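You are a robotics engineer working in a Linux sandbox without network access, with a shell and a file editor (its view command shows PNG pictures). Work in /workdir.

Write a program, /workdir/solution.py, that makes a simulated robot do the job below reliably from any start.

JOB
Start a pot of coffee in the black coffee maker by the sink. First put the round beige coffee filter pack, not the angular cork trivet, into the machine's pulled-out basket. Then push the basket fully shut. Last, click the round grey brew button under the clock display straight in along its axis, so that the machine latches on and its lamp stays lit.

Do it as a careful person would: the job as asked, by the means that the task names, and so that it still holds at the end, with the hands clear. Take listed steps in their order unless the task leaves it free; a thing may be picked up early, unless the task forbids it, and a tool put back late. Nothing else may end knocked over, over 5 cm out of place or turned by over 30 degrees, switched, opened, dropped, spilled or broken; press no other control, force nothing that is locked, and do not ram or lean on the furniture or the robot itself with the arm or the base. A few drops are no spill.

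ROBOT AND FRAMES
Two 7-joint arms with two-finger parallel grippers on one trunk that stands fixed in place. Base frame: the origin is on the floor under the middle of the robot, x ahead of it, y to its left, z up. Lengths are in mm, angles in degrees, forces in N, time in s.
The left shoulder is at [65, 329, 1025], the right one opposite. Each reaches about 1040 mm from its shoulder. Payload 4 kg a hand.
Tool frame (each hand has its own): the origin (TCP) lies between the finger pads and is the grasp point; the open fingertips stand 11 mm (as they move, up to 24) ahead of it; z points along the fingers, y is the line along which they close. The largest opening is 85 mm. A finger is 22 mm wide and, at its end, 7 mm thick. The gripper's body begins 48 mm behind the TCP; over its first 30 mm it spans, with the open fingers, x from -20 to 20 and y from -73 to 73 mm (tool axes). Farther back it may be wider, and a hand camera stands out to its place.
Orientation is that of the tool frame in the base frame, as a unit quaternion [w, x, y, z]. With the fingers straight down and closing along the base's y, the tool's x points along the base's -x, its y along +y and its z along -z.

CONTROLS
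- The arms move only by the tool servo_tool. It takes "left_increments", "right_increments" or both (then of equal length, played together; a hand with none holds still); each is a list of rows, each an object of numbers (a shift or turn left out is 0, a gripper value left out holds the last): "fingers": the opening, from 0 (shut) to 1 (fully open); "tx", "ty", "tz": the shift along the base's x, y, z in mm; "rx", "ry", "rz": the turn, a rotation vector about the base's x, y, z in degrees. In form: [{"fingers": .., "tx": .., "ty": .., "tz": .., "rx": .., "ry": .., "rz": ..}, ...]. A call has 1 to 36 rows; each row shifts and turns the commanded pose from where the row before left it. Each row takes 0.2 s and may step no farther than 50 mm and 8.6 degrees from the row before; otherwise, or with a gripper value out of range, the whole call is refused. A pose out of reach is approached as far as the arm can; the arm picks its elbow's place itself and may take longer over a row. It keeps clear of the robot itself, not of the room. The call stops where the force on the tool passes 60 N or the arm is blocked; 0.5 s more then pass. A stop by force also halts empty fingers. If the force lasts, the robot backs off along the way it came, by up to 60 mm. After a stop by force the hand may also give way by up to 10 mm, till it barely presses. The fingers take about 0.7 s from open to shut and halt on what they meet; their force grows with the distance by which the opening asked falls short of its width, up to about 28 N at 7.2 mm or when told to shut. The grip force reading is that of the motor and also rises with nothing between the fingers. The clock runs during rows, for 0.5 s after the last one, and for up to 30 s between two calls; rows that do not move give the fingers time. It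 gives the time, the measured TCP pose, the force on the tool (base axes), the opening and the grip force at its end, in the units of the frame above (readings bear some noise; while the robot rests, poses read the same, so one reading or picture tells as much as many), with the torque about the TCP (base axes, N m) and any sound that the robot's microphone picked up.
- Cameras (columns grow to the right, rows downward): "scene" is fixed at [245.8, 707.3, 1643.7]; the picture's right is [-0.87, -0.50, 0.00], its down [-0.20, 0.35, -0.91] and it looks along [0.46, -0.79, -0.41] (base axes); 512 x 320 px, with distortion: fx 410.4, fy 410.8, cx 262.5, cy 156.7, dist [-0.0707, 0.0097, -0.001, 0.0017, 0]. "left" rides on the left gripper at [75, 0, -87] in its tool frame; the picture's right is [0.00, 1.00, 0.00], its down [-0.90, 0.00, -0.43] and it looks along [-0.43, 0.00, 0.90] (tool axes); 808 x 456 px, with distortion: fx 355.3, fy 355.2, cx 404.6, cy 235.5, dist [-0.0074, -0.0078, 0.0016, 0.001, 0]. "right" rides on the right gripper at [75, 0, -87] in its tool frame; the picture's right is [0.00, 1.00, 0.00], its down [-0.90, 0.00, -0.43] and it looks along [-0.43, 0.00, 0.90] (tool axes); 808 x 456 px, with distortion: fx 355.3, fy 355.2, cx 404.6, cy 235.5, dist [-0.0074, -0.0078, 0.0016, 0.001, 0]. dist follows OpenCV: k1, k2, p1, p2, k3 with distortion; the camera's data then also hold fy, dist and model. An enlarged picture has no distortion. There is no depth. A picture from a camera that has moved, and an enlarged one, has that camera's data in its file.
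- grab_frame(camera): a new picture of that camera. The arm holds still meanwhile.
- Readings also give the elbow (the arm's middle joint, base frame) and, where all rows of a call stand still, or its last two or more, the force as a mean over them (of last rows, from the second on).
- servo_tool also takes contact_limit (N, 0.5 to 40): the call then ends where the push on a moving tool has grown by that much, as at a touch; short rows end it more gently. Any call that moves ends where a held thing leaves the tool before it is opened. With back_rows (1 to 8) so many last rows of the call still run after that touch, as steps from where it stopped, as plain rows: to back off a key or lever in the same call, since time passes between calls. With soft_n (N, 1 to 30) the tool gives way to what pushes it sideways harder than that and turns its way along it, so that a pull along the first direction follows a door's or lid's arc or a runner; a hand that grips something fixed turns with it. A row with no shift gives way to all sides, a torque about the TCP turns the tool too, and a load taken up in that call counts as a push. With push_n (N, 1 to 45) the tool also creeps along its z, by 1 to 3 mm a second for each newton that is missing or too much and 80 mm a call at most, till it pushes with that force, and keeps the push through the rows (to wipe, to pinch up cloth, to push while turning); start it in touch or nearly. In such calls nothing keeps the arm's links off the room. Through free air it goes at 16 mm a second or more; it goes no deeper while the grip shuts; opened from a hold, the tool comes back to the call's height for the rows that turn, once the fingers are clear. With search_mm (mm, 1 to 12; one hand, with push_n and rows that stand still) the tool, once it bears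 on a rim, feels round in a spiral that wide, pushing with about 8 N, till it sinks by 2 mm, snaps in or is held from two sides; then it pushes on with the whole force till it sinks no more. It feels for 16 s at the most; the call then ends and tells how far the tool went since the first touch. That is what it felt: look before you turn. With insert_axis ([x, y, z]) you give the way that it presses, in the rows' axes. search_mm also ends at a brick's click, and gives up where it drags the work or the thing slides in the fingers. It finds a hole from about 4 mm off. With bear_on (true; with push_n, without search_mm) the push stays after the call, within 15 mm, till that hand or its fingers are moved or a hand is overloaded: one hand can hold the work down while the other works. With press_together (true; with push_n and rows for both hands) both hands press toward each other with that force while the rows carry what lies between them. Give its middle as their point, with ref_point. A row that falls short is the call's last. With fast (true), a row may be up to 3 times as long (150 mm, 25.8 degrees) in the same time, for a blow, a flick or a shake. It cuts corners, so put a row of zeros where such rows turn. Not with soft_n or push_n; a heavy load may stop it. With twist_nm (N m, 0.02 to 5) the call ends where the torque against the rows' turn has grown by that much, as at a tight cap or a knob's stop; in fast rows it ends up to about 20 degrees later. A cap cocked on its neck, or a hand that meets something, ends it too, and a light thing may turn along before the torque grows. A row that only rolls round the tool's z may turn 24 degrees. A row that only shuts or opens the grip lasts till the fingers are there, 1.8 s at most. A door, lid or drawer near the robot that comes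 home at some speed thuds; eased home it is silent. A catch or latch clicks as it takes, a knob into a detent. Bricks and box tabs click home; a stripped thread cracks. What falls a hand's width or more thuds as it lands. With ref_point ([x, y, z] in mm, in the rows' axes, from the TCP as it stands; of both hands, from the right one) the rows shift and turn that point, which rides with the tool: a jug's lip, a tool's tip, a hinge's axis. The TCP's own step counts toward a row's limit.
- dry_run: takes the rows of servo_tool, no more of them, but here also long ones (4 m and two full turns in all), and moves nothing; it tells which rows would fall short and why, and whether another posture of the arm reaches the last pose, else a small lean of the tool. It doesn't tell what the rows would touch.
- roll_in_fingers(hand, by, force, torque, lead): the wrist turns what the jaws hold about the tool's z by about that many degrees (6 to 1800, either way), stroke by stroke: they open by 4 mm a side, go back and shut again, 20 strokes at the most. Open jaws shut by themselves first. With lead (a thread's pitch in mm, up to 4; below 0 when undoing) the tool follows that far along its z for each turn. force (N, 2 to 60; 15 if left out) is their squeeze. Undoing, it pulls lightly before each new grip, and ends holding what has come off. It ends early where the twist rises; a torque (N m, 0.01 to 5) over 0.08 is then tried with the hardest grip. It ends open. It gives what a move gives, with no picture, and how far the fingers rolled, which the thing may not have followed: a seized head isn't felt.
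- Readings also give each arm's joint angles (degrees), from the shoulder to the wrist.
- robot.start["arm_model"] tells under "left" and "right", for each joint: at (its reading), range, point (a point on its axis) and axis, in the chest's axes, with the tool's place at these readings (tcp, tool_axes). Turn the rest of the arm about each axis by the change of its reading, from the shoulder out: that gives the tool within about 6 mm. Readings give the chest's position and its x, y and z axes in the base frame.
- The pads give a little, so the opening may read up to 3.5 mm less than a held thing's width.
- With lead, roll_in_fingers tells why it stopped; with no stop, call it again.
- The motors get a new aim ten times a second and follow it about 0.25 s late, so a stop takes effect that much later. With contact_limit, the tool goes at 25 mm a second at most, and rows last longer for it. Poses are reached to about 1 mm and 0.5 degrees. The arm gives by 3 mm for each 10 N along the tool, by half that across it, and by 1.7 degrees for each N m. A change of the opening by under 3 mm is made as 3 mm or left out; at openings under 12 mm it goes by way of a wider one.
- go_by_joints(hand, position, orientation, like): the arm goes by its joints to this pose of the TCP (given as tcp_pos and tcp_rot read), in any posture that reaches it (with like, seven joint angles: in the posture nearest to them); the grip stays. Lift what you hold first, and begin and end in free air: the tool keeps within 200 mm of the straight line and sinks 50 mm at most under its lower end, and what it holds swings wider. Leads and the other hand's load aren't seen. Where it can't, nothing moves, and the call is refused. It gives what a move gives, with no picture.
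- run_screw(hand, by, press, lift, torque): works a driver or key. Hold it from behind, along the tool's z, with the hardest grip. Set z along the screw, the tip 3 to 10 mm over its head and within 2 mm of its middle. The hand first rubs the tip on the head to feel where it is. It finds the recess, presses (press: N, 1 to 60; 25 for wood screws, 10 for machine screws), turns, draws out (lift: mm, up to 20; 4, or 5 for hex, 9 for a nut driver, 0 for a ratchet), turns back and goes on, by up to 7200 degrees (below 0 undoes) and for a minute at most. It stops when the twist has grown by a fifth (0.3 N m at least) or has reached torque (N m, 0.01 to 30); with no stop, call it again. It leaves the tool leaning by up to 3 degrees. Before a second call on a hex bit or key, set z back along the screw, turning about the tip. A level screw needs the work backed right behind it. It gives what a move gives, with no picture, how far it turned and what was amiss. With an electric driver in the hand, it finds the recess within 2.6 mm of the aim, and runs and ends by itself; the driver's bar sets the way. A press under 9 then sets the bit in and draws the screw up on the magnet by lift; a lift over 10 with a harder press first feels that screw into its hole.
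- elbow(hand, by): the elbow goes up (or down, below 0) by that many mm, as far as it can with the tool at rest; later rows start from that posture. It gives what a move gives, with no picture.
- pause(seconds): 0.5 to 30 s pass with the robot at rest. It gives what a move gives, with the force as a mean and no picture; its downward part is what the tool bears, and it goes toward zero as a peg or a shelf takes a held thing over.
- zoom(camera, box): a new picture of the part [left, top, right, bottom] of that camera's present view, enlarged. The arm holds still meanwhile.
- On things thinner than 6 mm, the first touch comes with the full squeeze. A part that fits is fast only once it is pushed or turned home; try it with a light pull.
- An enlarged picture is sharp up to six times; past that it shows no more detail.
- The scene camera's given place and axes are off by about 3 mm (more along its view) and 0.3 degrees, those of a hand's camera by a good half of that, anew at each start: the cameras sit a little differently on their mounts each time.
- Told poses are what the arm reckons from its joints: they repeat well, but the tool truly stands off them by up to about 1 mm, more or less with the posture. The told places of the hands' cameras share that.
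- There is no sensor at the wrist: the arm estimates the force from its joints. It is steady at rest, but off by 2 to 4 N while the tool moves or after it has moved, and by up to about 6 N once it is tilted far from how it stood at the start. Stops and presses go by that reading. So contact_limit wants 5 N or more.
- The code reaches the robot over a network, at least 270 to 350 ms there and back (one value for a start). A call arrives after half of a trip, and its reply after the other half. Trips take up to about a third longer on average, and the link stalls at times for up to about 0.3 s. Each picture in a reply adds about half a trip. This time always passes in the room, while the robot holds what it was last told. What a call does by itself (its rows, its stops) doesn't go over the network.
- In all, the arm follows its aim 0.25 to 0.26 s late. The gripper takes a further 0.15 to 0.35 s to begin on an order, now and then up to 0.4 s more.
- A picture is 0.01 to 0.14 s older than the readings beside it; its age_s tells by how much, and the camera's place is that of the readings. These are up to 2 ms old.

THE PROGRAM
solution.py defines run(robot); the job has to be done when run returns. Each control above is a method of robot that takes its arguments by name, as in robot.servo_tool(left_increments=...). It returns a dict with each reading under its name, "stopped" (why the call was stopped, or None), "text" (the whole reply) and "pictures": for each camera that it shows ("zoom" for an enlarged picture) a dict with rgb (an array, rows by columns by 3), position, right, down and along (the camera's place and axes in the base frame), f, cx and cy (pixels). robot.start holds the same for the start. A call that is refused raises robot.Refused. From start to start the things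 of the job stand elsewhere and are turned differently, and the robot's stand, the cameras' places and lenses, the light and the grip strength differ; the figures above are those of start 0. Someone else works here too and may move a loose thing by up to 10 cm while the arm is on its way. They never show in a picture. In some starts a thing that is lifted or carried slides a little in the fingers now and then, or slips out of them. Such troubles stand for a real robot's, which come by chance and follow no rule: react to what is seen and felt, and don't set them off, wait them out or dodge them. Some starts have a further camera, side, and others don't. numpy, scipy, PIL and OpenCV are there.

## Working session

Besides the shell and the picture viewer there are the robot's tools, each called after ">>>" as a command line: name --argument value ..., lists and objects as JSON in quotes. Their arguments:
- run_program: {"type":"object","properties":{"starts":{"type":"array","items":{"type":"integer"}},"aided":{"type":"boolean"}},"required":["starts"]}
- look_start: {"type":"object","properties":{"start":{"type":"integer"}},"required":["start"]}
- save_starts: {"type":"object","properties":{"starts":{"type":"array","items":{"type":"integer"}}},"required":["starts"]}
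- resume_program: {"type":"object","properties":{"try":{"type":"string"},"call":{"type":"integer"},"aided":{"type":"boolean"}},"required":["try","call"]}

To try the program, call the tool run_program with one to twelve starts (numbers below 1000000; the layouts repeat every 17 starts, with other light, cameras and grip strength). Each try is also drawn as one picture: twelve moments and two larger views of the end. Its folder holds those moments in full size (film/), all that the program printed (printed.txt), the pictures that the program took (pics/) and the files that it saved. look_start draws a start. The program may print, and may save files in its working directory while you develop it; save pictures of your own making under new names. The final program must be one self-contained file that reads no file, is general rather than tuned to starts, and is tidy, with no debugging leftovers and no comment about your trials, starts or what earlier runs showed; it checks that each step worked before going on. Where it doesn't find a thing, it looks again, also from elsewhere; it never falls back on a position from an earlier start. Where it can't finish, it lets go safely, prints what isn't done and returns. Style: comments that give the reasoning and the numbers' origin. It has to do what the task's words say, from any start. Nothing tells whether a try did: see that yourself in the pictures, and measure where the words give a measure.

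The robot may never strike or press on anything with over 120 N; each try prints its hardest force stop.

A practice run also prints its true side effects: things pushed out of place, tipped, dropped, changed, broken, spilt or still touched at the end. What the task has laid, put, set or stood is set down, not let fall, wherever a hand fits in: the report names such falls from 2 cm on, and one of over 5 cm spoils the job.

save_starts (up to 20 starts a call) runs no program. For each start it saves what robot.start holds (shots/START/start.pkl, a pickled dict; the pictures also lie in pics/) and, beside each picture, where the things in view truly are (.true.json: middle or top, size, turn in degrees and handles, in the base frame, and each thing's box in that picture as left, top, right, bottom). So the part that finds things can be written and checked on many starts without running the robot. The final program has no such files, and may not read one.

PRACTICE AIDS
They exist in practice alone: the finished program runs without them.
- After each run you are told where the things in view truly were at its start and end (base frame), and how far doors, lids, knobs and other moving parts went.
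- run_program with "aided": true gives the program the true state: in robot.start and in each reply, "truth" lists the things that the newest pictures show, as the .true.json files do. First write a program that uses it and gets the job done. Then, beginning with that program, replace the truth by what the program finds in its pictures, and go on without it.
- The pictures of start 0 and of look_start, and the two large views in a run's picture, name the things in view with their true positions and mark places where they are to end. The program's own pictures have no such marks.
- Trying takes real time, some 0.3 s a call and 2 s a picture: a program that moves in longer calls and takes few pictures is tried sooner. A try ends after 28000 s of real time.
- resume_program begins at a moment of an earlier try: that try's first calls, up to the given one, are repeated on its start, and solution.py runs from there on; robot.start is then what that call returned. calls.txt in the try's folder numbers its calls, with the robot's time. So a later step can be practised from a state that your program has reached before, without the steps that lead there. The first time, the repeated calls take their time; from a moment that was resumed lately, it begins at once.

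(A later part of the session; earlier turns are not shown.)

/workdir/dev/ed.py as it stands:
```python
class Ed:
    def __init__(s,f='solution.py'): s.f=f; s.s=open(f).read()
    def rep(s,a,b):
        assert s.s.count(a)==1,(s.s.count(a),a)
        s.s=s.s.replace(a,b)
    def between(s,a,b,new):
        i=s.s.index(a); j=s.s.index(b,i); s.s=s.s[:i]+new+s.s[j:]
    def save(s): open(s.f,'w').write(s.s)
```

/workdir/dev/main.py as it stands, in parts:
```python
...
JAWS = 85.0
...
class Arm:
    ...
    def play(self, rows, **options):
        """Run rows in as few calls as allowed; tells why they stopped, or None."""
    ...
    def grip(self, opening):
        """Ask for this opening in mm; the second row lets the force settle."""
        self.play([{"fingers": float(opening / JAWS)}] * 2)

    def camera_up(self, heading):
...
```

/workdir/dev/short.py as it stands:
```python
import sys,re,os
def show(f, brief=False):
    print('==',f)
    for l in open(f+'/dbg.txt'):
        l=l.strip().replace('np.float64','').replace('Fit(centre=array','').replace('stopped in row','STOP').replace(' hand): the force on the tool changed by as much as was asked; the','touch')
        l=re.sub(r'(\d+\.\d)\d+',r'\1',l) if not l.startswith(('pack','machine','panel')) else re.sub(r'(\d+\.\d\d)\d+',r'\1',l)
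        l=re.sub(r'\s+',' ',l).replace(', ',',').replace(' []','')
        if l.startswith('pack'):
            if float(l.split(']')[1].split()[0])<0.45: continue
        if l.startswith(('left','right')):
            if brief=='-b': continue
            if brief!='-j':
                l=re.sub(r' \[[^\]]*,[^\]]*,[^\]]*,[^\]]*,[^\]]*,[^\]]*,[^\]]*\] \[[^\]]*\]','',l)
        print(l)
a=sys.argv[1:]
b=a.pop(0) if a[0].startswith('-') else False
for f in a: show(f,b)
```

```bash
cd /workdir && cp dev/main.py solution.py; python dev/sum.py 'runs/015*' | cut -c1-620; python dev/short.py runs/015_start2 | cut -c1-170 | tail -32;  python dev/short.py runs/015_start3 | cut -c1-170 | tail -22
```

```text
015_start0 h-33.9 83.7/5N 83.1/9N 83.7/3N 82.8/8N | g5/26 83.1/3N 82.8/7N 82.5/10N slide [2 -0 -0] 81.6/9N open 140.2 | g-7/48 83.7/4N 83.1/9N 82.5/7N slide [2 -0 -2] slide [2 -1 -2] in basket [-1 1 3] push 2 open -1.1 <click> press 1 lamp 226 208
015_start1 h-32.9 79.9/4N 79.6/6N 79.6/8N <thud> open 134.5 in basket None in basket None | g-6/48 82.1/2N 81.7/6N 81.4/8N slide [2 1 -0] slide [2 2 -1] in basket [-0 -1 2] push -3 open 0.3 <click> press 2 lamp 227 214
015_start2 h-33.0 82.3/12N 80.9/36N 81.1/1N LEFT@[ 702.5 -116.   940.5]
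015_start3 h-32.8 79.9/3N 79.9/6N 79.7/8N LEFT@[ 698.6 -187.5 1040.1]
015_start4 h-33.0 82.8/4N 82.4/8N <thud> open 136.8 in basket None in basket None | g-6/48 82.8/4N 82.4/8N slide [1 1 -1] slide [1 1 -0] 81.2/6N in basket [-1 -0 6] push 0 open 0.0 <click> press 2 lamp 234 233
015_start6 h-33.4 83.2/5N 83.2/9N 83.5/4N 83.2/8N | g30/40 83.2/4N 82.9/8N slide [1 1 -1] slide [-2 0 0] in basket [1 1 -3] push -1 open -0.5 <click> press 2 lamp 253 231
pack [ 760. -171. 931.] 0.92 1.0 179 150 106
right 35.1 [ 691.1 -178.7 958.7] [0.8,1.0,1.1] 85.2 0.0
pack [ 762.9 -171.9 927.1] 1.0 1.0 156 130 90
right 39.8 [ 731.4 -175.7 939.4] [-0.7,0.7,-0.5] 85.2 0.0
pack [ 762.8 -171.9 926.9] 0.94 1.0 137 111 74
pack [ 750.6 -275.7 927.8] 0.48 0.43 50 43 36
right 43.6 [ 763.3 -171.8 939.8] [-0.9,0.0,0.7] 85.2 0.2
pack [ 763.6 -170.1 926.8] 0.96 0.64 154 132 96
right 47.1 [ 763.4 -172.3 935.5] [-0.4,2.9,2.4] 85.2 0.1 STOP 10 (righttouch
right 48.6 [ 763.6 -172.6 937.3] [0.0,1.4,0.4] 85.2 0.1
right 50.6 [ 763.5 -172.7 937.7] [0.6,3.2,0.0] 83.5 0.1
right 51.8 [ 764. -172.2 937.5] [0.7,2.0,-0.1] 85.2 0.1
right 53.7 [ 763.8 -172.3 938. ] [0.5,2.5,1.9] 82.3 11.8
right 55.6 [ 763.9 -172.4 963. ] [0.1,2.9,-2.6] 82.3 12.0
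right 58.5 [ 700.2 -118.7 961.9] [0.8,-0.5,-0.8] 82.3 11.9
right 61.3 [ 700.1 -118.4 945.8] [0.1,1.3,0.9] 82.3 11.9
right 65.1 [ 700.4 -118.5 939.5] [-0.6,1.6,2.8] 82.3 11.3 STOP 15 (righttouch
right 66.8 [ 700.4 -118.6 939.4] [-0.9,1.7,1.7] 85.2 0.0
right 68.3 [ 699.7 -118.1 959.5] [0.4,3.1,-0.4] 85.2 0.1
right 69.4 [ 690.3 -119.8 959.6] [1.3,2.7,0.2] 85.2 0.0
right 71.8 [ 526. -137. 1100.] [-0.4,3.2,-0.4] 85.2 0.1
pack [ 701.5 -115.3 929.3] 0.88 1.0 204 169 119
right 75.9 [ 631.9 -122. 959. ] [0.7,2.3,2.6] 85.2 0.1
pack [ 702.8 -115.7 928.5] 0.94 1.0 170 138 91
right 80.3 [ 670.4 -119.2 940.8] [-2.1,1.8,1.0] 85.2 0.0
pack [ 702.8 -115.9 927.6] 0.99 1.0 172 140 92
right 84.0 [ 702.8 -116.6 939.9] [-0.6,3.4,0.2] 85.2 0.0
pack [ 703.5 -114.3 928. ] 0.98 0.58 130 100 61
right 88.1 [ 702.8 -116. 935.2] [-0.1,2.1,2.0] 85.2 0.3 STOP 13 (righttouch
right 89.6 [ 702.6 -115.8 937. ] [-1.0,2.0,-0.4] 85.2 0.0
right 91.0 [ 702.4 -115.8 937.4] [-1.3,2.1,0.3] 80.9 36.3
right 91.9 [ 702.5 -116. 940.5] [0.7,3.6,-1.4] 81.1 1.2 STOP 1 (right hand): the held thing left the tool; the commanded pose is now the
right 32.9 [ 524.3 -204.8 1100.4] [-0.8,1.1,-1.3] 85.3 0.0
pack [ 646.2 -178.5 934.8] 0.92 1.0 217 189 142
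right 36.7 [ 579.5 -186.2 959.6] [0.1,0.1,-0.4] 85.3 0.1
pack [ 646.8 -178.4 931.9] 0.96 1.0 216 184 138
right 41.0 [ 614.1 -182.2 943.4] [-0.8,0.7,0.2] 85.3 0.0
pack [ 647.1 -178.3 931.7] 0.92 1.0 150 116 70
right 45.0 [ 647.1 -177.8 943.7] [-1.3,0.9,0.2] 85.3 0.1
pack [ 647.9 -179.7 931.1] 0.91 0.65 197 167 125
right 49.7 [ 646.3 -178.6 937.1] [0.2,1.6,1.9] 85.3 0.3 STOP 15 (righttouch
right 51.2 [ 646.9 -177.9 939.9] [0.4,2.4,-1.0] 85.3 0.0
right 53.0 [ 647.1 -178. 939.1] [1.2,2.1,-0.5] 81.3 0.0
right 54.5 [ 647.1 -178. 939.1] [1.2,1.9,-0.5] 85.3 0.2
right 56.0 [ 647.1 -178. 939.1] [1.1,2.1,-0.5] 80.7 0.7
right 57.5 [ 647.1 -178. 939.1] [1.1,1.9,-0.5] 85.3 0.1
right 59.2 [ 646.7 -178.5 939.2] [1.2,2.4,0.5] 79.9 3.0
right 61.0 [ 646.7 -178.5 939.2] [1.3,2.5,-0.4] 84.8 0.1
right 62.6 [ 646.6 -178.4 939.5] [1.0,2.5,0.2] 79.9 5.9
right 64.4 [ 646.6 -178.4 939.4] [1.2,2.5,-0.3] 85.3 0.0
right 66.1 [ 646.3 -178.2 939.9] [1.1,2.5,0.7] 79.7 7.8
right 68.0 [ 647.2 -178.1 964.8] [-0.4,1.7,-0.9] 79.7 8.2
right 69.9 [ 698. -187.1 964.1] [-2.6,2.1,-1.5] 79.7 8.1
right 71.7 [ 698.6 -187.5 1040.1] [-0.5,0.9,-0.6] 75.6 0.2 STOP 5 (right hand): the held thing left the tool; the commanded pose is now the
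```

```bash
cd /workdir && tail -8 runs/015_start2/calls.txt | cut -c1-220; cat > solution.py <<'EOF'
import numpy as np
def run(robot):
    def show(tag,r):
        th=r.get("truth",[]); th=th if isinstance(th,list) else th["things"]
        print(tag,r["t"],r["right_tcp_pos"],r["right_gripper_width"],r["right_gripper_force"],r["right_force"],r["right_torque"],(r["stopped"] or "")[:50],[(o["centre"],o.get("turn")) for o in th if "pack" in o["name"] and "centre" in o])
    show("start",robot.start)
    S=lambda rows,**k: robot.servo_tool(right_increments=rows,**k)
    for dz in (0,0,1.5,1.5):
        if dz: show("up",S([{"tz":dz}]))
        show("grip81",S([{"fingers":81/85}]*2))
        for i in range(2): show(" pause",robot.pause(seconds=0.5))
        show(" pic",{**robot.pause(seconds=0.5),"truth":robot.grab_frame(camera="right")["truth"]})
        show("open",S([{"fingers":1.0}]*2))
EOF
```

```text
36 80.3 s servo_tool
37 80.7 s grab_frame
38 84.0 s servo_tool
39 84.4 s grab_frame
40 88.1 s servo_tool
41 89.6 s servo_tool
42 91.0 s servo_tool
43 91.9 s servo_tool
```

>>> resume_program --try "015_start2" --call 41 --aided true

```text
start 2: the program ran to its end; ended at 123 s after 26 calls; force stops 0; side effects: none; picture: runs/016_start2/film.png
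truly, at the start (base frame, mm): coffee filter pack middle [763.0, -175.0, 930.0], turned 136.0 degrees; inside of the coffee filter basket top [834.0, -102.0, 1124.0], turned -123.0 degrees; coffee filter basket middle [829.0, -109.0, 1131.0], slid to 140.0 (shut 0.0, open 140.0); brew button middle [832.0, 66.0, 1169.0], slid to -0.0 (shut 0.0, open 3.0); tap spout middle [708.0, -589.0, 1002.0], turned to 0.0 degrees (shut 0.0, open 80.0); toilet door middle [573.0, 651.0, 896.0], turned to 0.0 degrees (shut 0.0, open 100.0); hot tap middle [797.0, -631.0, 969.0], turned to 0.0 degrees (shut 0.0, open 120.0)
truly, at the end (base frame, mm): coffee filter pack middle [705.0, -116.0, 930.0], turned 142.0 degrees; inside of the coffee filter basket top [834.0, -102.0, 1124.0], turned -123.0 degrees; coffee filter basket middle [829.0, -109.0, 1131.0], slid to 140.0 (shut 0.0, open 140.0); brew button middle [832.0, 66.0, 1169.0], slid to -0.0 (shut 0.0, open 3.0); coffee carafe middle [902.0, 42.0, 1029.0], turned -73.0 degrees; cork trivet middle [966.0, -232.0, 926.0], turned -110.0 degrees; top sink drawer middle [891.0, -54.0, 716.0], slid to 0.0 (shut 0.0, open 352.0); coffee maker middle [938.0, -3.0, 1078.0], turned -123.0 degrees; coffee maker lid middle [907.0, 15.0, 1243.0], turned to 0.0 degrees (shut 0.0, open 130.0)
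truly, parts that move: coffee filter basket slides from 0 (shut) to 140 (open) mm: 140 at the start, 140 to 140 on the way, 140 at the end; brew button slides from 0 (shut) to 3 (open) mm: -0 at the start, -0 to -0 on the way, -0 at the end; tap spout turns from 0 (shut) to 80 (open) degrees: 0 at the start, 0 to 0 on the way, 0 at the end; toilet door turns from 0 (shut) to 100 (open) degrees: 0 at the start, 0 to 0 on the way, 0 at the end; hot tap turns from 0 (shut) to 120 (open) degrees: 0 at the start, 0 to 0 on the way, 0 at the end; coffee maker lid turns from 0 (shut) to 130 (open) degrees: 0 at the start, 0 to 0 on the way, 0 at the end; top sink drawer slides from 0 (shut) to 352 (open) mm: 0 at the start, 0 to 0 on the way, 0 at the end
-0.31, -0.09, -0.48]  [([704.0, -115.0, 931.0], None)]
 pause 92.4 [702.3, -115.8, 937.7] 81.1 1.7 [-0.9, 2.4, -0.6] [-0.37, -0.07, -0.54]  [([704.0, -116.0, 930.0], None)]
 pause 93.8 [702.3, -115.8, 937.7] 81.1 1.8 [-1.0, 2.4, -0.9] [-0.37, -0.09, -0.55]  [([704.0, -116.0, 930.0], None)]
 pic 95.1 [702.3, -115.8, 937.7] 81.1 2.0 [-1.0, 2.4, -0.8] [-0.37, -0.07, -0.55]  [([704.0, -116.0, 930.0], None)]
open 97.2 [702.3, -115.8, 937.8] 85.2 0.0 [-0.9, 2.5, -0.6] [-0.36, -0.08, -0.55]  [([704.0, -116.0, 930.0], None)]
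grip81 98.9 [702.3, -115.8, 937.7] 81.6 0.0 [-0.9, 2.5, -0.6] [-0.38, -0.08, -0.56]  [([704.0, -116.0, 930.0], None)]
 pause 100.3 [702.3, -115.8, 937.7] 81.6 0.4 [-0.9, 2.4, -0.6] [-0.36, -0.06, -0.56]  [([704.0, -116.0, 930.0], None)]
 pause 101.6 [702.3, -115.8, 937.7] 81.6 0.8 [-1.1, 2.4, -0.6] [-0.36, -0.08, -0.56]  [([704.0, -116.0, 930.0], None)]
 pic 103.0 [702.3, -115.8, 937.7] 81.6 0.8 [-1.0, 2.4, -0.5] [-0.35, -0.07, -0.56]  [([704.0, -116.0, 930.0], None)]
open 104.8 [702.3, -115.8, 937.8] 85.2 0.1 [-0.9, 2.5, -0.4] [-0.36, -0.07, -0.56]  [([704.0, -116.0, 930.0], None)]
up 105.8 [702.4, -115.8, 938.6] 85.2 0.0 [-0.1, 2.5, -0.2] [-0.33, 0.06, -0.6]  [([704.0, -116.0, 930.0], None)]
grip81 107.5 [702.4, -115.8, 938.7] 81.6 0.5 [-0.2, 2.5, -0.1] [-0.33, 0.07, -0.59]  [([705.0, -116.0, 930.0], None)]
 pause 108.9 [702.4, -115.8, 938.7] 81.6 0.5 [0.0, 2.4, -0.2] [-0.31, 0.06, -0.59]  [([705.0, -116.0, 930.0], None)]
 pause 110.3 [702.4, -115.8, 938.7] 81.6 0.9 [-0.1, 2.4, -0.1] [-0.32, 0.05, -0.59]  [([705.0, -116.0, 930.0], None)]
 pic 111.6 [702.4, -115.8, 938.7] 81.6 0.7 [0.0, 2.5, -0.2] [-0.33, 0.05, -0.6]  [([705.0, -116.0, 930.0], None)]
open 114.0 [702.4, -115.8, 938.6] 85.2 0.0 [-0.1, 2.4, -0.1] [-0.33, 0.07, -0.57]  [([705.0, -116.0, 930.0], None)]
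up 115.1 [702.5, -115.7, 939.6] 85.2 0.1 [0.2, 2.8, -0.8] [-0.34, 0.0, -0.68]  [([705.0, -116.0, 930.0], None)]
grip81 116.8 [702.6, -115.7, 939.6] 81.6 0.5 [0.2, 2.8, -0.8] [-0.34, 0.0, -0.68]  [([705.0, -116.0, 930.0], None)]
 pause 118.2 [702.6, -115.7, 939.6] 81.6 0.6 [0.3, 2.8, -0.8] [-0.34, 0.02, -0.68]  [([705.0, -116.0, 930.0], None)]
 pause 119.6 [702.6, -115.7, 939.6] 81.6 0.6 [0.1, 2.7, -0.8] [-0.34, 0.0, -0.67]  [([705.0, -116.0, 930.0], None)]
 pic 121.0 [702.6, -115.7, 939.6] 81.6 0.7 [0.3, 2.9, -0.8] [-0.34, 0.01, -0.68]  [([705.0, -116.0, 930.0], None)]
open 122.8 [702.5, -115.7, 939.7] 85.2 0.1 [0.3, 2.9, -0.8] [-0.34, 0.02, -0.68]  [([705.0, -116.0, 930.0], None)]
```

```bash
cd /workdir && cp dev/main.py solution.py; head -5 runs/016_start2/printed.txt | cut -c1-200; cat runs/014_start2/solution.py
```

```text
start 89.6 [702.5, -115.7, 936.9] 85.2 0.0 [-1.0, 2.0, -0.4] [-0.33, -0.07, -0.48]  [([703.0, -117.0, 931.0], None)]
grip81 91.0 [702.4, -115.7, 937.8] 80.9 36.2 [-1.3, 2.1, 0.3] [-0.31, -0.09, -0.48]  [([704.0, -115.0, 931.0], None)]
 pause 92.4 [702.3, -115.8, 937.7] 81.1 1.7 [-0.9, 2.4, -0.6] [-0.37, -0.07, -0.54]  [([704.0, -116.0, 930.0], None)]
 pause 93.8 [702.3, -115.8, 937.7] 81.1 1.8 [-1.0, 2.4, -0.9] [-0.37, -0.09, -0.55]  [([704.0, -116.0, 930.0], None)]
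 pic 95.1 [702.3, -115.8, 937.7] 81.1 2.0 [-1.0, 2.4, -0.8] [-0.37, -0.07, -0.55]  [([704.0, -116.0, 930.0], None)]
def run(robot):
    def show(tag, r):
        g = robot.grab_frame(camera="right")
        print(tag, r["t"], r["right_tcp_pos"], r["right_gripper_width"], r["right_gripper_force"], r["right_force"], (r["stopped"] or "")[:70],
              [o["centre"] for o in g["truth"] if "pack" in o["name"]])
    show("pause", robot.pause(seconds=1))
    for i in range(3):
        show("lift", robot.servo_tool(right_increments=[{"tz": 4}] * 2))
    show("pause", robot.pause(seconds=3))
```

```bash
cd /workdir && cat > /tmp/e.py <<'EOF'
import sys; sys.path.insert(0,'dev')
from ed import Ed
e=Ed('dev/main.py')
e.rep('''        """Ask for this opening in mm; the second row lets the force settle."""
        self.play([{"fingers": float(opening / JAWS)}] * 2)
''','''        """Ask for this opening in mm, and outwait the jaws' delay (0.75 s) and the force's first peak."""
        self.play([{"fingers": float(opening / JAWS)}] * 5)
''')
e.save()
EOF
python /tmp/e.py && cp dev/main.py solution.py
```

```text
(no output)
```

>>> run_program --starts '[102,103,104,105,106,107,108,109,110,111,112,113]'

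```text
start 102: the program ran to its end; ended at 127 s after 55 calls; force stops 0; side effects: none; picture: runs/017_start102/film.png
truly, at the start (base frame, mm): coffee filter pack middle [687.0, -102.0, 931.0], turned 130.0 degrees; inside of the coffee filter basket top [834.0, -102.0, 1124.0], turned -123.0 degrees; coffee filter basket middle [829.0, -109.0, 1131.0], slid to 140.0 (shut 0.0, open 140.0); brew button middle [832.0, 66.0, 1169.0], slid to -0.0 (shut 0.0, open 3.0); tap spout middle [708.0, -589.0, 1002.0], turned to 0.0 degrees (shut 0.0, open 80.0); toilet door middle [573.0, 651.0, 896.0], turned to 0.0 degrees (shut 0.0, open 100.0)
truly, at the end (base frame, mm): coffee filter pack middle [908.0, 13.0, 1133.0], turned 130.0 degrees; coffee filter basket middle [906.0, 9.0, 1131.0], slid to 0.0 (shut 0.0, open 140.0); brew button middle [832.0, 66.0, 1169.0], slid to -0.0 (shut 0.0, open 3.0); cork trivet middle [966.0, -232.0, 926.0], turned -110.0 degrees; coffee maker lid middle [907.0, 15.0, 1243.0], turned to 0.0 degrees (shut 0.0, open 130.0); coffee maker middle [938.0, -3.0, 1078.0], turned -123.0 degrees; coffee carafe middle [902.0, 42.0, 1029.0], turned -73.0 degrees; tap spout middle [708.0, -589.0, 1002.0], turned to 0.0 degrees (shut 0.0, open 80.0); hot tap middle [797.0, -631.0, 969.0], turned to 0.0 degrees (shut 0.0, open 120.0)
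truly, parts that move: coffee filter basket slides from 0 (shut) to 140 (open) mm: 140 at the start, -0 to 140 on the way, 0 at the end; brew button slides from 0 (shut) to 3 (open) mm: -0 at the start, -0 to 2 on the way, -0 at the end; tap spout turns from 0 (shut) to 80 (open) degrees: 0 at the start, 0 to 0 on the way, 0 at the end; toilet door turns from 0 (shut) to 100 (open) degrees: 0 at the start, 0 to 0 on the way, 0 at the end; coffee maker lid turns from 0 (shut) to 130 (open) degrees: 0 at the start, 0 to 0 on the way, 0 at the end; top sink drawer slides from 0 (shut) to 352 (open) mm: 0 at the start, 0 to 0 on the way, 0 at the end; hot tap turns from 0 (shut) to 120 (open) degrees: 0 at the start, 0 to 0 on the way, 0 at the end
The pack is in the basket, the basket is shut and the lamp is lit.

start 103: the program ran to its end; ended at 143 s after 59 calls; force stops 0; side effects: none; picture: runs/017_start103/film.png
truly, at the start (base frame, mm): coffee filter pack middle [712.0, -41.0, 931.0], turned -140.0 degrees; coffee filter basket middle [829.0, -109.0, 1131.0], slid to 140.0 (shut 0.0, open 140.0); brew button middle [832.0, 66.0, 1169.0], slid to -0.0 (shut 0.0, open 3.0); tap spout middle [708.0, -589.0, 1002.0], turned to 0.0 degrees (shut 0.0, open 80.0); toilet door middle [573.0, 651.0, 896.0], turned to 0.0 degrees (shut 0.0, open 100.0)
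truly, at the end (base frame, mm): coffee filter pack middle [909.0, 14.0, 1133.0], turned -138.0 degrees; coffee filter basket middle [906.0, 9.0, 1131.0], slid to 0.0 (shut 0.0, open 140.0); brew button middle [832.0, 66.0, 1169.0], slid to -0.0 (shut 0.0, open 3.0); cork trivet middle [966.0, -232.0, 926.0], turned -110.0 degrees; coffee maker lid middle [907.0, 15.0, 1243.0], turned to 0.0 degrees (shut 0.0, open 130.0); coffee maker middle [938.0, -3.0, 1078.0], turned -123.0 degrees; coffee carafe middle [902.0, 42.0, 1029.0], turned -73.0 degrees; tap spout middle [708.0, -589.0, 1002.0], turned to 0.0 degrees (shut 0.0, open 80.0); hot tap middle [797.0, -631.0, 969.0], turned to 0.0 degrees (shut 0.0, open 120.0)
truly, parts that move: coffee filter basket slides from 0 (shut) to 140 (open) mm: 140 at the start, -0 to 140 on the way, 0 at the end; brew button slides from 0 (shut) to 3 (open) mm: -0 at the start, -0 to 2.5 on the way, -0 at the end; tap spout turns from 0 (shut) to 80 (open) degrees: 0 at the start, 0 to 0 on the way, 0 at the end; toilet door turns from 0 (shut) to 100 (open) degrees: 0 at the start, 0 to 0 on the way, 0 at the end; hot tap turns from 0 (shut) to 120 (open) degrees: 0 at the start, 0 to 0 on the way, 0 at the end; coffee maker lid turns from 0 (shut) to 130 (open) degrees: 0 at the start, 0 to 0 on the way, 0 at the end; top sink drawer slides from 0 (shut) to 352 (open) mm: 0 at the start, 0 to 0 on the way, 0 at the end
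The pack is in the basket, the basket is shut and the lamp is lit.

start 104: the program ran to its end; ended at 126 s after 55 calls; force stops 0; side effects: none; picture: runs/017_start104/film.png
truly, at the start (base frame, mm): coffee filter pack middle [763.0, -175.0, 930.0], turned 136.0 degrees; inside of the coffee filter basket top [834.0, -102.0, 1124.0], turned -123.0 degrees; coffee filter basket middle [829.0, -109.0, 1131.0], slid to 140.0 (shut 0.0, open 140.0); brew button middle [832.0, 66.0, 1169.0], slid to -0.0 (shut 0.0, open 3.0); toilet door middle [573.0, 651.0, 896.0], turned to 0.0 degrees (shut 0.0, open 100.0)
truly, at the end (base frame, mm): coffee filter pack middle [911.0, 17.0, 1133.0], turned 136.0 degrees; coffee filter basket middle [906.0, 9.0, 1131.0], slid to 0.0 (shut 0.0, open 140.0); brew button middle [832.0, 66.0, 1169.0], slid to -0.0 (shut 0.0, open 3.0); cork trivet middle [966.0, -232.0, 926.0], turned -110.0 degrees; coffee maker lid middle [908.0, 15.0, 1243.0], turned to 0.0 degrees (shut 0.0, open 130.0); coffee maker middle [938.0, -3.0, 1078.0], turned -123.0 degrees; coffee carafe middle [902.0, 42.0, 1029.0], turned -73.0 degrees; tap spout middle [708.0, -589.0, 1002.0], turned to 0.0 degrees (shut 0.0, open 80.0); hot tap middle [797.0, -631.0, 969.0], turned to 0.0 degrees (shut 0.0, open 120.0)
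truly, parts that move: coffee filter basket slides from 0 (shut) to 140 (open) mm: 140 at the start, -0 to 140 on the way, 0 at the end; brew button slides from 0 (shut) to 3 (open) mm: -0 at the start, -0 to 2.6 on the way, -0 at the end; toilet door turns from 0 (shut) to 100 (open) degrees: 0 at the start, 0 to 0 on the way, 0 at the end; tap spout turns from 0 (shut) to 80 (open) degrees: 0 at the start, 0 to 0 on the way, 0 at the end; coffee maker lid turns from 0 (shut) to 130 (open) degrees: 0 at the start, 0 to 0 on the way, 0 at the end; top sink drawer slides from 0 (shut) to 352 (open) mm: 0 at the start, 0 to 0 on the way, 0 at the end; hot tap turns from 0 (shut) to 120 (open) degrees: 0 at the start, 0 to 0 on the way, 0 at the end
The pack is in the basket, the basket is shut and the lamp is lit.

start 105: the program ran to its end; ended at 143 s after 65 calls; force stops 0; side effects: none; picture: runs/017_start105/film.png
truly, at the start (base frame, mm): coffee filter pack middle [647.0, -176.0, 933.0], turned -133.0 degrees; inside of the coffee filter basket top [834.0, -173.0, 1124.0], turned -123.0 degrees; coffee filter basket middle [829.0, -179.0, 1131.0], slid to 140.0 (shut 0.0, open 140.0); toilet door middle [573.0, 580.0, 896.0], turned to 0.0 degrees (shut 0.0, open 100.0)
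truly, at the end (base frame, mm): coffee filter pack middle [907.0, -52.0, 1133.0], turned -134.0 degrees; coffee filter basket middle [906.0, -62.0, 1131.0], slid to 0.0 (shut 0.0, open 140.0); brew button middle [833.0, -4.0, 1169.0], slid to -0.0 (shut 0.0, open 3.0); cork trivet middle [966.0, -302.0, 926.0], turned -110.0 degrees; coffee maker lid middle [908.0, -56.0, 1243.0], turned to 0.0 degrees (shut 0.0, open 130.0); coffee maker middle [939.0, -74.0, 1078.0], turned -123.0 degrees; coffee carafe middle [903.0, -29.0, 1029.0], turned -73.0 degrees; tap spout middle [708.0, -660.0, 1002.0], turned to 0.0 degrees (shut 0.0, open 80.0); hot tap middle [797.0, -702.0, 969.0], turned to 0.0 degrees (shut 0.0, open 120.0)
truly, parts that move: coffee filter basket slides from 0 (shut) to 140 (open) mm: 140 at the start, -0 to 140 on the way, 0 at the end; toilet door turns from 0 (shut) to 100 (open) degrees: 0 at the start, 0 to 0 on the way, 0 at the end; brew button slides from 0 (shut) to 3 (open) mm: -0 at the start, -0 to 3 on the way, -0 at the end; coffee maker lid turns from 0 (shut) to 130 (open) degrees: 0 at the start, 0 to 0 on the way, 0 at the end; top sink drawer slides from 0 (shut) to 352 (open) mm: 0 at the start, 0 to 0 on the way, 0 at the end; tap spout turns from 0 (shut) to 80 (open) degrees: 0 at the start, 0 to 0 on the way, 0 at the end; hot tap turns from 0 (shut) to 120 (open) degrees: 0 at the start, 0 to 0 on the way, 0 at the end
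The pack is in the basket, the basket is shut and the lamp is lit.

start 106: the program ran to its end; ended at 129 s after 57 calls; force stops 0; side effects: none; picture: runs/017_start106/film.png
truly, at the start (base frame, mm): coffee filter pack middle [694.0, -95.0, 930.0], turned 125.0 degrees; coffee filter basket middle [829.0, -109.0, 1131.0], slid to 140.0 (shut 0.0, open 140.0); tap spout middle [708.0, -589.0, 1002.0], turned to 0.0 degrees (shut 0.0, open 80.0); toilet door middle [573.0, 651.0, 896.0], turned to 0.0 degrees (shut 0.0, open 100.0)
truly, at the end (base frame, mm): coffee filter pack middle [912.0, 19.0, 1133.0], turned 124.0 degrees; coffee filter basket middle [906.0, 9.0, 1131.0], slid to 0.0 (shut 0.0, open 140.0); brew button middle [832.0, 66.0, 1169.0], slid to -0.0 (shut 0.0, open 3.0); cork trivet middle [966.0, -232.0, 926.0], turned -110.0 degrees; coffee maker lid middle [908.0, 15.0, 1243.0], turned to 0.0 degrees (shut 0.0, open 130.0); coffee maker middle [938.0, -3.0, 1078.0], turned -123.0 degrees; coffee carafe middle [902.0, 42.0, 1029.0], turned -73.0 degrees; tap spout middle [708.0, -589.0, 1002.0], turned to 0.0 degrees (shut 0.0, open 80.0); hot tap middle [797.0, -631.0, 969.0], turned to 0.0 degrees (shut 0.0, open 120.0)
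truly, parts that move: coffee filter basket slides from 0 (shut) to 140 (open) mm: 140 at the start, -0 to 140 on the way, 0 at the end; tap spout turns from 0 (shut) to 80 (open) degrees: 0 at the start, 0 to 0 on the way, 0 at the end; toilet door turns from 0 (shut) to 100 (open) degrees: 0 at the start, 0 to 0 on the way, 0 at the end; brew button slides from 0 (shut) to 3 (open) mm: -0 at the start, -0 to 2.2 on the way, -0 at the end; coffee maker lid turns from 0 (shut) to 130 (open) degrees: 0 at the start, 0 to 0 on the way, 0 at the end; top sink drawer slides from 0 (shut) to 352 (open) mm: 0 at the start, 0 to 0 on the way, 0 at the end; hot tap turns from 0 (shut) to 120 (open) degrees: 0 at the start, 0 to 0 on the way, 0 at the end
The pack is in the basket, the basket is shut and the lamp is lit.

start 107: the program ran to its end; ended at 127 s after 55 calls; force stops 0; side effects: none; picture: runs/017_start107/film.png
truly, at the start (base frame, mm): coffee filter pack middle [757.0, -229.0, 930.0], turned 24.0 degrees; coffee filter basket middle [794.0, -144.0, 1131.0], slid to 140.0 (shut 0.0, open 140.0); tap spout middle [673.0, -624.0, 1002.0], turned to 0.0 degrees (shut 0.0, open 80.0); toilet door middle [537.0, 615.0, 896.0], turned to 0.0 degrees (shut 0.0, open 100.0)
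truly, at the end (base frame, mm): coffee filter pack middle [873.0, -16.0, 1133.0], turned 24.0 degrees; coffee filter basket middle [870.0, -27.0, 1131.0], slid to 0.0 (shut 0.0, open 140.0); brew button middle [797.0, 30.0, 1169.0], slid to -0.0 (shut 0.0, open 3.0); coffee maker lid middle [872.0, -21.0, 1243.0], turned to 0.0 degrees (shut 0.0, open 130.0); cork trivet middle [931.0, -267.0, 926.0], turned -110.0 degrees; coffee maker middle [903.0, -38.0, 1078.0], turned -123.0 degrees; coffee carafe middle [866.0, 6.0, 1029.0], turned -73.0 degrees; tap spout middle [673.0, -624.0, 1002.0], turned to 0.0 degrees (shut 0.0, open 80.0); hot tap middle [762.0, -667.0, 969.0], turned to 0.0 degrees (shut 0.0, open 120.0)
truly, parts that move: coffee filter basket slides from 0 (shut) to 140 (open) mm: 140 at the start, -0 to 140 on the way, 0 at the end; tap spout turns from 0 (shut) to 80 (open) degrees: 0 at the start, 0 to 0 on the way, 0 at the end; toilet door turns from 0 (shut) to 100 (open) degrees: 0 at the start, 0 to 0 on the way, 0 at the end; brew button slides from 0 (shut) to 3 (open) mm: -0 at the start, -0 to 2 on the way, -0 at the end; coffee maker lid turns from 0 (shut) to 130 (open) degrees: 0 at the start, 0 to 0 on the way, 0 at the end; top sink drawer slides from 0 (shut) to 352 (open) mm: 0 at the start, 0 to 0 on the way, 0 at the end; hot tap turns from 0 (shut) to 120 (open) degrees: 0 at the start, 0 to 0 on the way, 0 at the end
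The pack is in the basket, the basket is shut and the lamp is lit.

start 108: the program ran to its end; ended at 131 s after 55 calls; force stops 0; side effects: none; picture: runs/017_start108/film.png
truly, at the start (base frame, mm): coffee filter pack middle [780.0, -145.0, 930.0], turned 24.0 degrees; inside of the coffee filter basket top [869.0, -138.0, 1124.0], turned -123.0 degrees; coffee filter basket middle [865.0, -144.0, 1131.0], slid to 140.0 (shut 0.0, open 140.0); toilet door middle [608.0, 615.0, 896.0], turned to 0.0 degrees (shut 0.0, open 100.0)
truly, at the end (base frame, mm): coffee filter pack middle [942.0, -19.0, 1133.0], turned 22.0 degrees; coffee filter basket middle [941.0, -27.0, 1131.0], slid to 0.0 (shut 0.0, open 140.0); brew button middle [868.0, 30.0, 1169.0], slid to -0.0 (shut 0.0, open 3.0); cork trivet middle [1002.0, -267.0, 926.0], turned -110.0 degrees; coffee maker lid middle [943.0, -21.0, 1243.0], turned to 0.0 degrees (shut 0.0, open 130.0); coffee maker middle [973.0, -38.0, 1078.0], turned -123.0 degrees; coffee carafe middle [937.0, 6.0, 1029.0], turned -73.0 degrees; tap spout middle [744.0, -624.0, 1002.0], turned to 0.0 degrees (shut 0.0, open 80.0); hot tap middle [832.0, -667.0, 969.0], turned to 0.0 degrees (shut 0.0, open 120.0)
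truly, parts that move: coffee filter basket slides from 0 (shut) to 140 (open) mm: 140 at the start, -0 to 140 on the way, 0 at the end; toilet door turns from 0 (shut) to 100 (open) degrees: 0 at the start, 0 to 0 on the way, 0 at the end; brew button slides from 0 (shut) to 3 (open) mm: -0 at the start, -0 to 2.6 on the way, -0 at the end; coffee maker lid turns from 0 (shut) to 130 (open) degrees: 0 at the start, 0 to 0 on the way, 0 at the end; top sink drawer slides from 0 (shut) to 352 (open) mm: 0 at the start, 0 to 0 on the way, 0 at the end; tap spout turns from 0 (shut) to 80 (open) degrees: 0 at the start, 0 to 0 on the way, 0 at the end; hot tap turns from 0 (shut) to 120 (open) degrees: 0 at the start, 0 to 0 on the way, 0 at the end
The pack is in the basket, the basket is shut and the lamp is lit.

start 109: the program ran to its end; ended at 128 s after 55 calls; force stops 0; side effects: none; picture: runs/017_start109/film.png
truly, at the start (base frame, mm): coffee filter pack middle [721.0, -120.0, 931.0], turned -123.0 degrees; inside of the coffee filter basket top [869.0, -138.0, 1124.0], turned -123.0 degrees; coffee filter basket middle [865.0, -144.0, 1131.0], slid to 140.0 (shut 0.0, open 140.0); toilet door middle [608.0, 615.0, 896.0], turned to 0.0 degrees (shut 0.0, open 100.0)
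truly, at the end (base frame, mm): coffee filter pack middle [947.0, -16.0, 1133.0], turned -126.0 degrees; coffee filter basket middle [941.0, -27.0, 1131.0], slid to 0.0 (shut 0.0, open 140.0); brew button middle [868.0, 30.0, 1169.0], slid to -0.0 (shut 0.0, open 3.0); cork trivet middle [1002.0, -267.0, 926.0], turned -110.0 degrees; coffee maker lid middle [943.0, -21.0, 1243.0], turned to 0.0 degrees (shut 0.0, open 130.0); coffee maker middle [973.0, -38.0, 1078.0], turned -123.0 degrees; coffee carafe middle [937.0, 6.0, 1029.0], turned -73.0 degrees; tap spout middle [744.0, -624.0, 1002.0], turned to 0.0 degrees (shut 0.0, open 80.0); hot tap middle [832.0, -667.0, 969.0], turned to 0.0 degrees (shut 0.0, open 120.0)
truly, parts that move: coffee filter basket slides from 0 (shut) to 140 (open) mm: 140 at the start, -0 to 140 on the way, 0 at the end; toilet door turns from 0 (shut) to 100 (open) degrees: 0 at the start, 0 to 0 on the way, 0 at the end; brew button slides from 0 (shut) to 3 (open) mm: -0 at the start, -0 to 2.6 on the way, -0 at the end; coffee maker lid turns from 0 (shut) to 130 (open) degrees: 0 at the start, 0 to 0 on the way, 0 at the end; top sink drawer slides from 0 (shut) to 352 (open) mm: 0 at the start, 0 to 0 on the way, 0 at the end; tap spout turns from 0 (shut) to 80 (open) degrees: 0 at the start, 0 to 0 on the way, 0 at the end; hot tap turns from 0 (shut) to 120 (open) degrees: 0 at the start, 0 to 0 on the way, 0 at the end
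The pack is in the basket, the basket is shut and the lamp is lit.

start 110: the program ran to its end; ended at 137 s after 57 calls; force stops 0; side effects: none; picture: runs/017_start110/film.png
truly, at the start (base frame, mm): coffee filter pack middle [740.0, -127.0, 930.0], turned 179.0 degrees; inside of the coffee filter basket top [834.0, -102.0, 1124.0], turned -123.0 degrees; coffee filter basket middle [829.0, -109.0, 1131.0], slid to 140.0 (shut 0.0, open 140.0); tap spout middle [708.0, -589.0, 1002.0], turned to 0.0 degrees (shut 0.0, open 80.0); toilet door middle [573.0, 651.0, 896.0], turned to 0.0 degrees (shut 0.0, open 100.0)
truly, at the end (base frame, mm): coffee filter pack middle [911.0, 20.0, 1133.0], turned 180.0 degrees; coffee filter basket middle [906.0, 9.0, 1131.0], slid to 0.0 (shut 0.0, open 140.0); brew button middle [832.0, 66.0, 1169.0], slid to -0.0 (shut 0.0, open 3.0); coffee maker lid middle [907.0, 15.0, 1243.0], turned to 0.0 degrees (shut 0.0, open 130.0); cork trivet middle [966.0, -232.0, 926.0], turned -110.0 degrees; coffee maker middle [938.0, -3.0, 1078.0], turned -123.0 degrees; coffee carafe middle [902.0, 42.0, 1029.0], turned -73.0 degrees; tap spout middle [708.0, -589.0, 1002.0], turned to 0.0 degrees (shut 0.0, open 80.0); hot tap middle [797.0, -631.0, 969.0], turned to 0.0 degrees (shut 0.0, open 120.0)
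truly, parts that move: coffee filter basket slides from 0 (shut) to 140 (open) mm: 140 at the start, -0 to 140 on the way, 0 at the end; tap spout turns from 0 (shut) to 80 (open) degrees: 0 at the start, 0 to 0 on the way, 0 at the end; toilet door turns from 0 (shut) to 100 (open) degrees: 0 at the start, 0 to 0 on the way, 0 at the end; brew button slides from 0 (shut) to 3 (open) mm: -0 at the start, -0 to 2.1 on the way, -0 at the end; coffee maker lid turns from 0 (shut) to 130 (open) degrees: 0 at the start, 0 to 0 on the way, 0 at the end; top sink drawer slides from 0 (shut) to 352 (open) mm: 0 at the start, 0 to 0 on the way, 0 at the end; hot tap turns from 0 (shut) to 120 (open) degrees: 0 at the start, 0 to 0 on the way, 0 at the end
The pack is in the basket, the basket is shut and the lamp is lit.

start 111: the program ran to its end; ended at 134 s after 55 calls; force stops 0; side effects: none; picture: runs/017_start111/film.png
truly, at the start (base frame, mm): coffee filter pack middle [716.0, -128.0, 931.0], turned -44.0 degrees; inside of the coffee filter basket top [834.0, -173.0, 1124.0], turned -123.0 degrees; coffee filter basket middle [829.0, -179.0, 1131.0], slid to 140.0 (shut 0.0, open 140.0); brew button middle [832.0, -5.0, 1169.0], slid to -0.0 (shut 0.0, open 3.0); toilet door middle [573.0, 580.0, 896.0], turned to 0.0 degrees (shut 0.0, open 100.0); tap spout middle [708.0, -660.0, 1002.0], turned to 0.0 degrees (shut 0.0, open 80.0)
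truly, at the end (base frame, mm): coffee filter pack middle [911.0, -55.0, 1133.0], turned -44.0 degrees; coffee filter basket middle [906.0, -62.0, 1131.0], slid to 0.0 (shut 0.0, open 140.0); brew button middle [832.0, -5.0, 1169.0], slid to -0.0 (shut 0.0, open 3.0); cork trivet middle [966.0, -302.0, 926.0], turned -110.0 degrees; coffee maker lid middle [907.0, -56.0, 1243.0], turned to 0.0 degrees (shut 0.0, open 130.0); coffee maker middle [938.0, -74.0, 1078.0], turned -123.0 degrees; coffee carafe middle [902.0, -29.0, 1029.0], turned -73.0 degrees; tap spout middle [708.0, -660.0, 1002.0], turned to 0.0 degrees (shut 0.0, open 80.0); hot tap middle [797.0, -702.0, 969.0], turned to 0.0 degrees (shut 0.0, open 120.0)
truly, parts that move: coffee filter basket slides from 0 (shut) to 140 (open) mm: 140 at the start, -0 to 140 on the way, 0 at the end; brew button slides from 0 (shut) to 3 (open) mm: -0 at the start, -0 to 2.1 on the way, -0 at the end; toilet door turns from 0 (shut) to 100 (open) degrees: 0 at the start, 0 to 0 on the way, 0 at the end; tap spout turns from 0 (shut) to 80 (open) degrees: 0 at the start, 0 to 0 on the way, 0 at the end; coffee maker lid turns from 0 (shut) to 130 (open) degrees: 0 at the start, 0 to 0 on the way, 0 at the end; top sink drawer slides from 0 (shut) to 352 (open) mm: 0 at the start, 0 to 0 on the way, 0 at the end; hot tap turns from 0 (shut) to 120 (open) degrees: 0 at the start, 0 to 0 on the way, 0 at the end
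The pack is in the basket, the basket is shut and the lamp is lit.

start 112: the program ran to its end; ended at 209 s after 99 calls; force stops 0; side effects: none; picture: runs/017_start112/film.png
truly, at the start (base frame, mm): coffee filter pack middle [819.0, -198.0, 930.0], turned 59.0 degrees; inside of the coffee filter basket top [834.0, -102.0, 1124.0], turned -123.0 degrees; coffee filter basket middle [829.0, -109.0, 1131.0], slid to 140.0 (shut 0.0, open 140.0); brew button middle [832.0, 66.0, 1169.0], slid to -0.0 (shut 0.0, open 3.0); tap spout middle [708.0, -589.0, 1002.0], turned to 0.0 degrees (shut 0.0, open 80.0); toilet door middle [573.0, 651.0, 896.0], turned to 0.0 degrees (shut 0.0, open 100.0)
truly, at the end (base frame, mm): coffee filter pack middle [835.0, -97.0, 1133.0], turned 52.0 degrees; inside of the coffee filter basket top [834.0, -102.0, 1124.0], turned -123.0 degrees; coffee filter basket middle [829.0, -109.0, 1131.0], slid to 140.0 (shut 0.0, open 140.0); brew button middle [832.0, 66.0, 1169.0], slid to -0.0 (shut 0.0, open 3.0); coffee maker lid middle [907.0, 15.0, 1243.0], turned to 0.0 degrees (shut 0.0, open 130.0); coffee carafe middle [902.0, 42.0, 1029.0], turned -73.0 degrees; coffee maker middle [938.0, -3.0, 1078.0], turned -123.0 degrees; cork trivet middle [966.0, -232.0, 926.0], turned -110.0 degrees
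truly, parts that move: coffee filter basket slides from 0 (shut) to 140 (open) mm: 140 at the start, 140 to 140 on the way, 140 at the end; brew button slides from 0 (shut) to 3 (open) mm: -0 at the start, -0 to -0 on the way, -0 at the end; tap spout turns from 0 (shut) to 80 (open) degrees: 0 at the start, 0 to 0 on the way, 0 at the end; toilet door turns from 0 (shut) to 100 (open) degrees: 0 at the start, 0 to 0 on the way, 0 at the end; coffee maker lid turns from 0 (shut) to 130 (open) degrees: 0 at the start, 0 to 0 on the way, 0 at the end; top sink drawer slides from 0 (shut) to 352 (open) mm: 0 at the start, 0 to 0 on the way, 0 at the end; hot tap turns from 0 (shut) to 120 (open) degrees: 0 at the start, 0 to 0 on the way, 0 at the end
Trying again: the pack is no longer where it was.
Trying again: the pack slid down in the fingers.
Trying again: the hand is too flat for the basket and has to take the pack anew.
Stopped: the right hand did not get where it should (out of reach). Not done: push the basket shut; switch the machine on.

start 113: the program ran to its end; ended at 122 s after 55 calls; force stops 0; side effects: none; picture: runs/017_start113/film.png
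truly, at the start (base frame, mm): coffee filter pack middle [706.0, -96.0, 930.0], turned 62.0 degrees; inside of the coffee filter basket top [834.0, -102.0, 1124.0], turned -123.0 degrees; coffee filter basket middle [829.0, -109.0, 1131.0], slid to 140.0 (shut 0.0, open 140.0); tap spout middle [708.0, -589.0, 1002.0], turned to 0.0 degrees (shut 0.0, open 80.0); toilet door middle [573.0, 651.0, 896.0], turned to 0.0 degrees (shut 0.0, open 100.0)
truly, at the end (base frame, mm): coffee filter pack middle [911.0, 15.0, 1133.0], turned 63.0 degrees; coffee filter basket middle [906.0, 9.0, 1131.0], slid to 0.0 (shut 0.0, open 140.0); brew button middle [832.0, 66.0, 1169.0], slid to -0.0 (shut 0.0, open 3.0); cork trivet middle [966.0, -232.0, 926.0], turned -110.0 degrees; coffee maker lid middle [907.0, 15.0, 1243.0], turned to 0.0 degrees (shut 0.0, open 130.0); coffee maker middle [938.0, -3.0, 1078.0], turned -123.0 degrees; coffee carafe middle [902.0, 42.0, 1029.0], turned -73.0 degrees; tap spout middle [708.0, -589.0, 1002.0], turned to 0.0 degrees (shut 0.0, open 80.0); hot tap middle [797.0, -631.0, 969.0], turned to 0.0 degrees (shut 0.0, open 120.0)
truly, parts that move: coffee filter basket slides from 0 (shut) to 140 (open) mm: 140 at the start, -0 to 140 on the way, 0 at the end; tap spout turns from 0 (shut) to 80 (open) degrees: 0 at the start, 0 to 0 on the way, 0 at the end; toilet door turns from 0 (shut) to 100 (open) degrees: 0 at the start, 0 to 0 on the way, 0 at the end; brew button slides from 0 (shut) to 3 (open) mm: -0 at the start, -0 to 2.1 on the way, -0 at the end; hot tap turns from 0 (shut) to 120 (open) degrees: 0 at the start, 0 to 0 on the way, 0 at the end; coffee maker lid turns from 0 (shut) to 130 (open) degrees: 0 at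 the start, 0 to 0 on the way, 0 at the end; top sink drawer slides from 0 (shut) to 352 (open) mm: 0 at the start, 0 to 0 on the way, 0 at the end
The pack is in the basket, the basket is shut and the lamp is lit.
```

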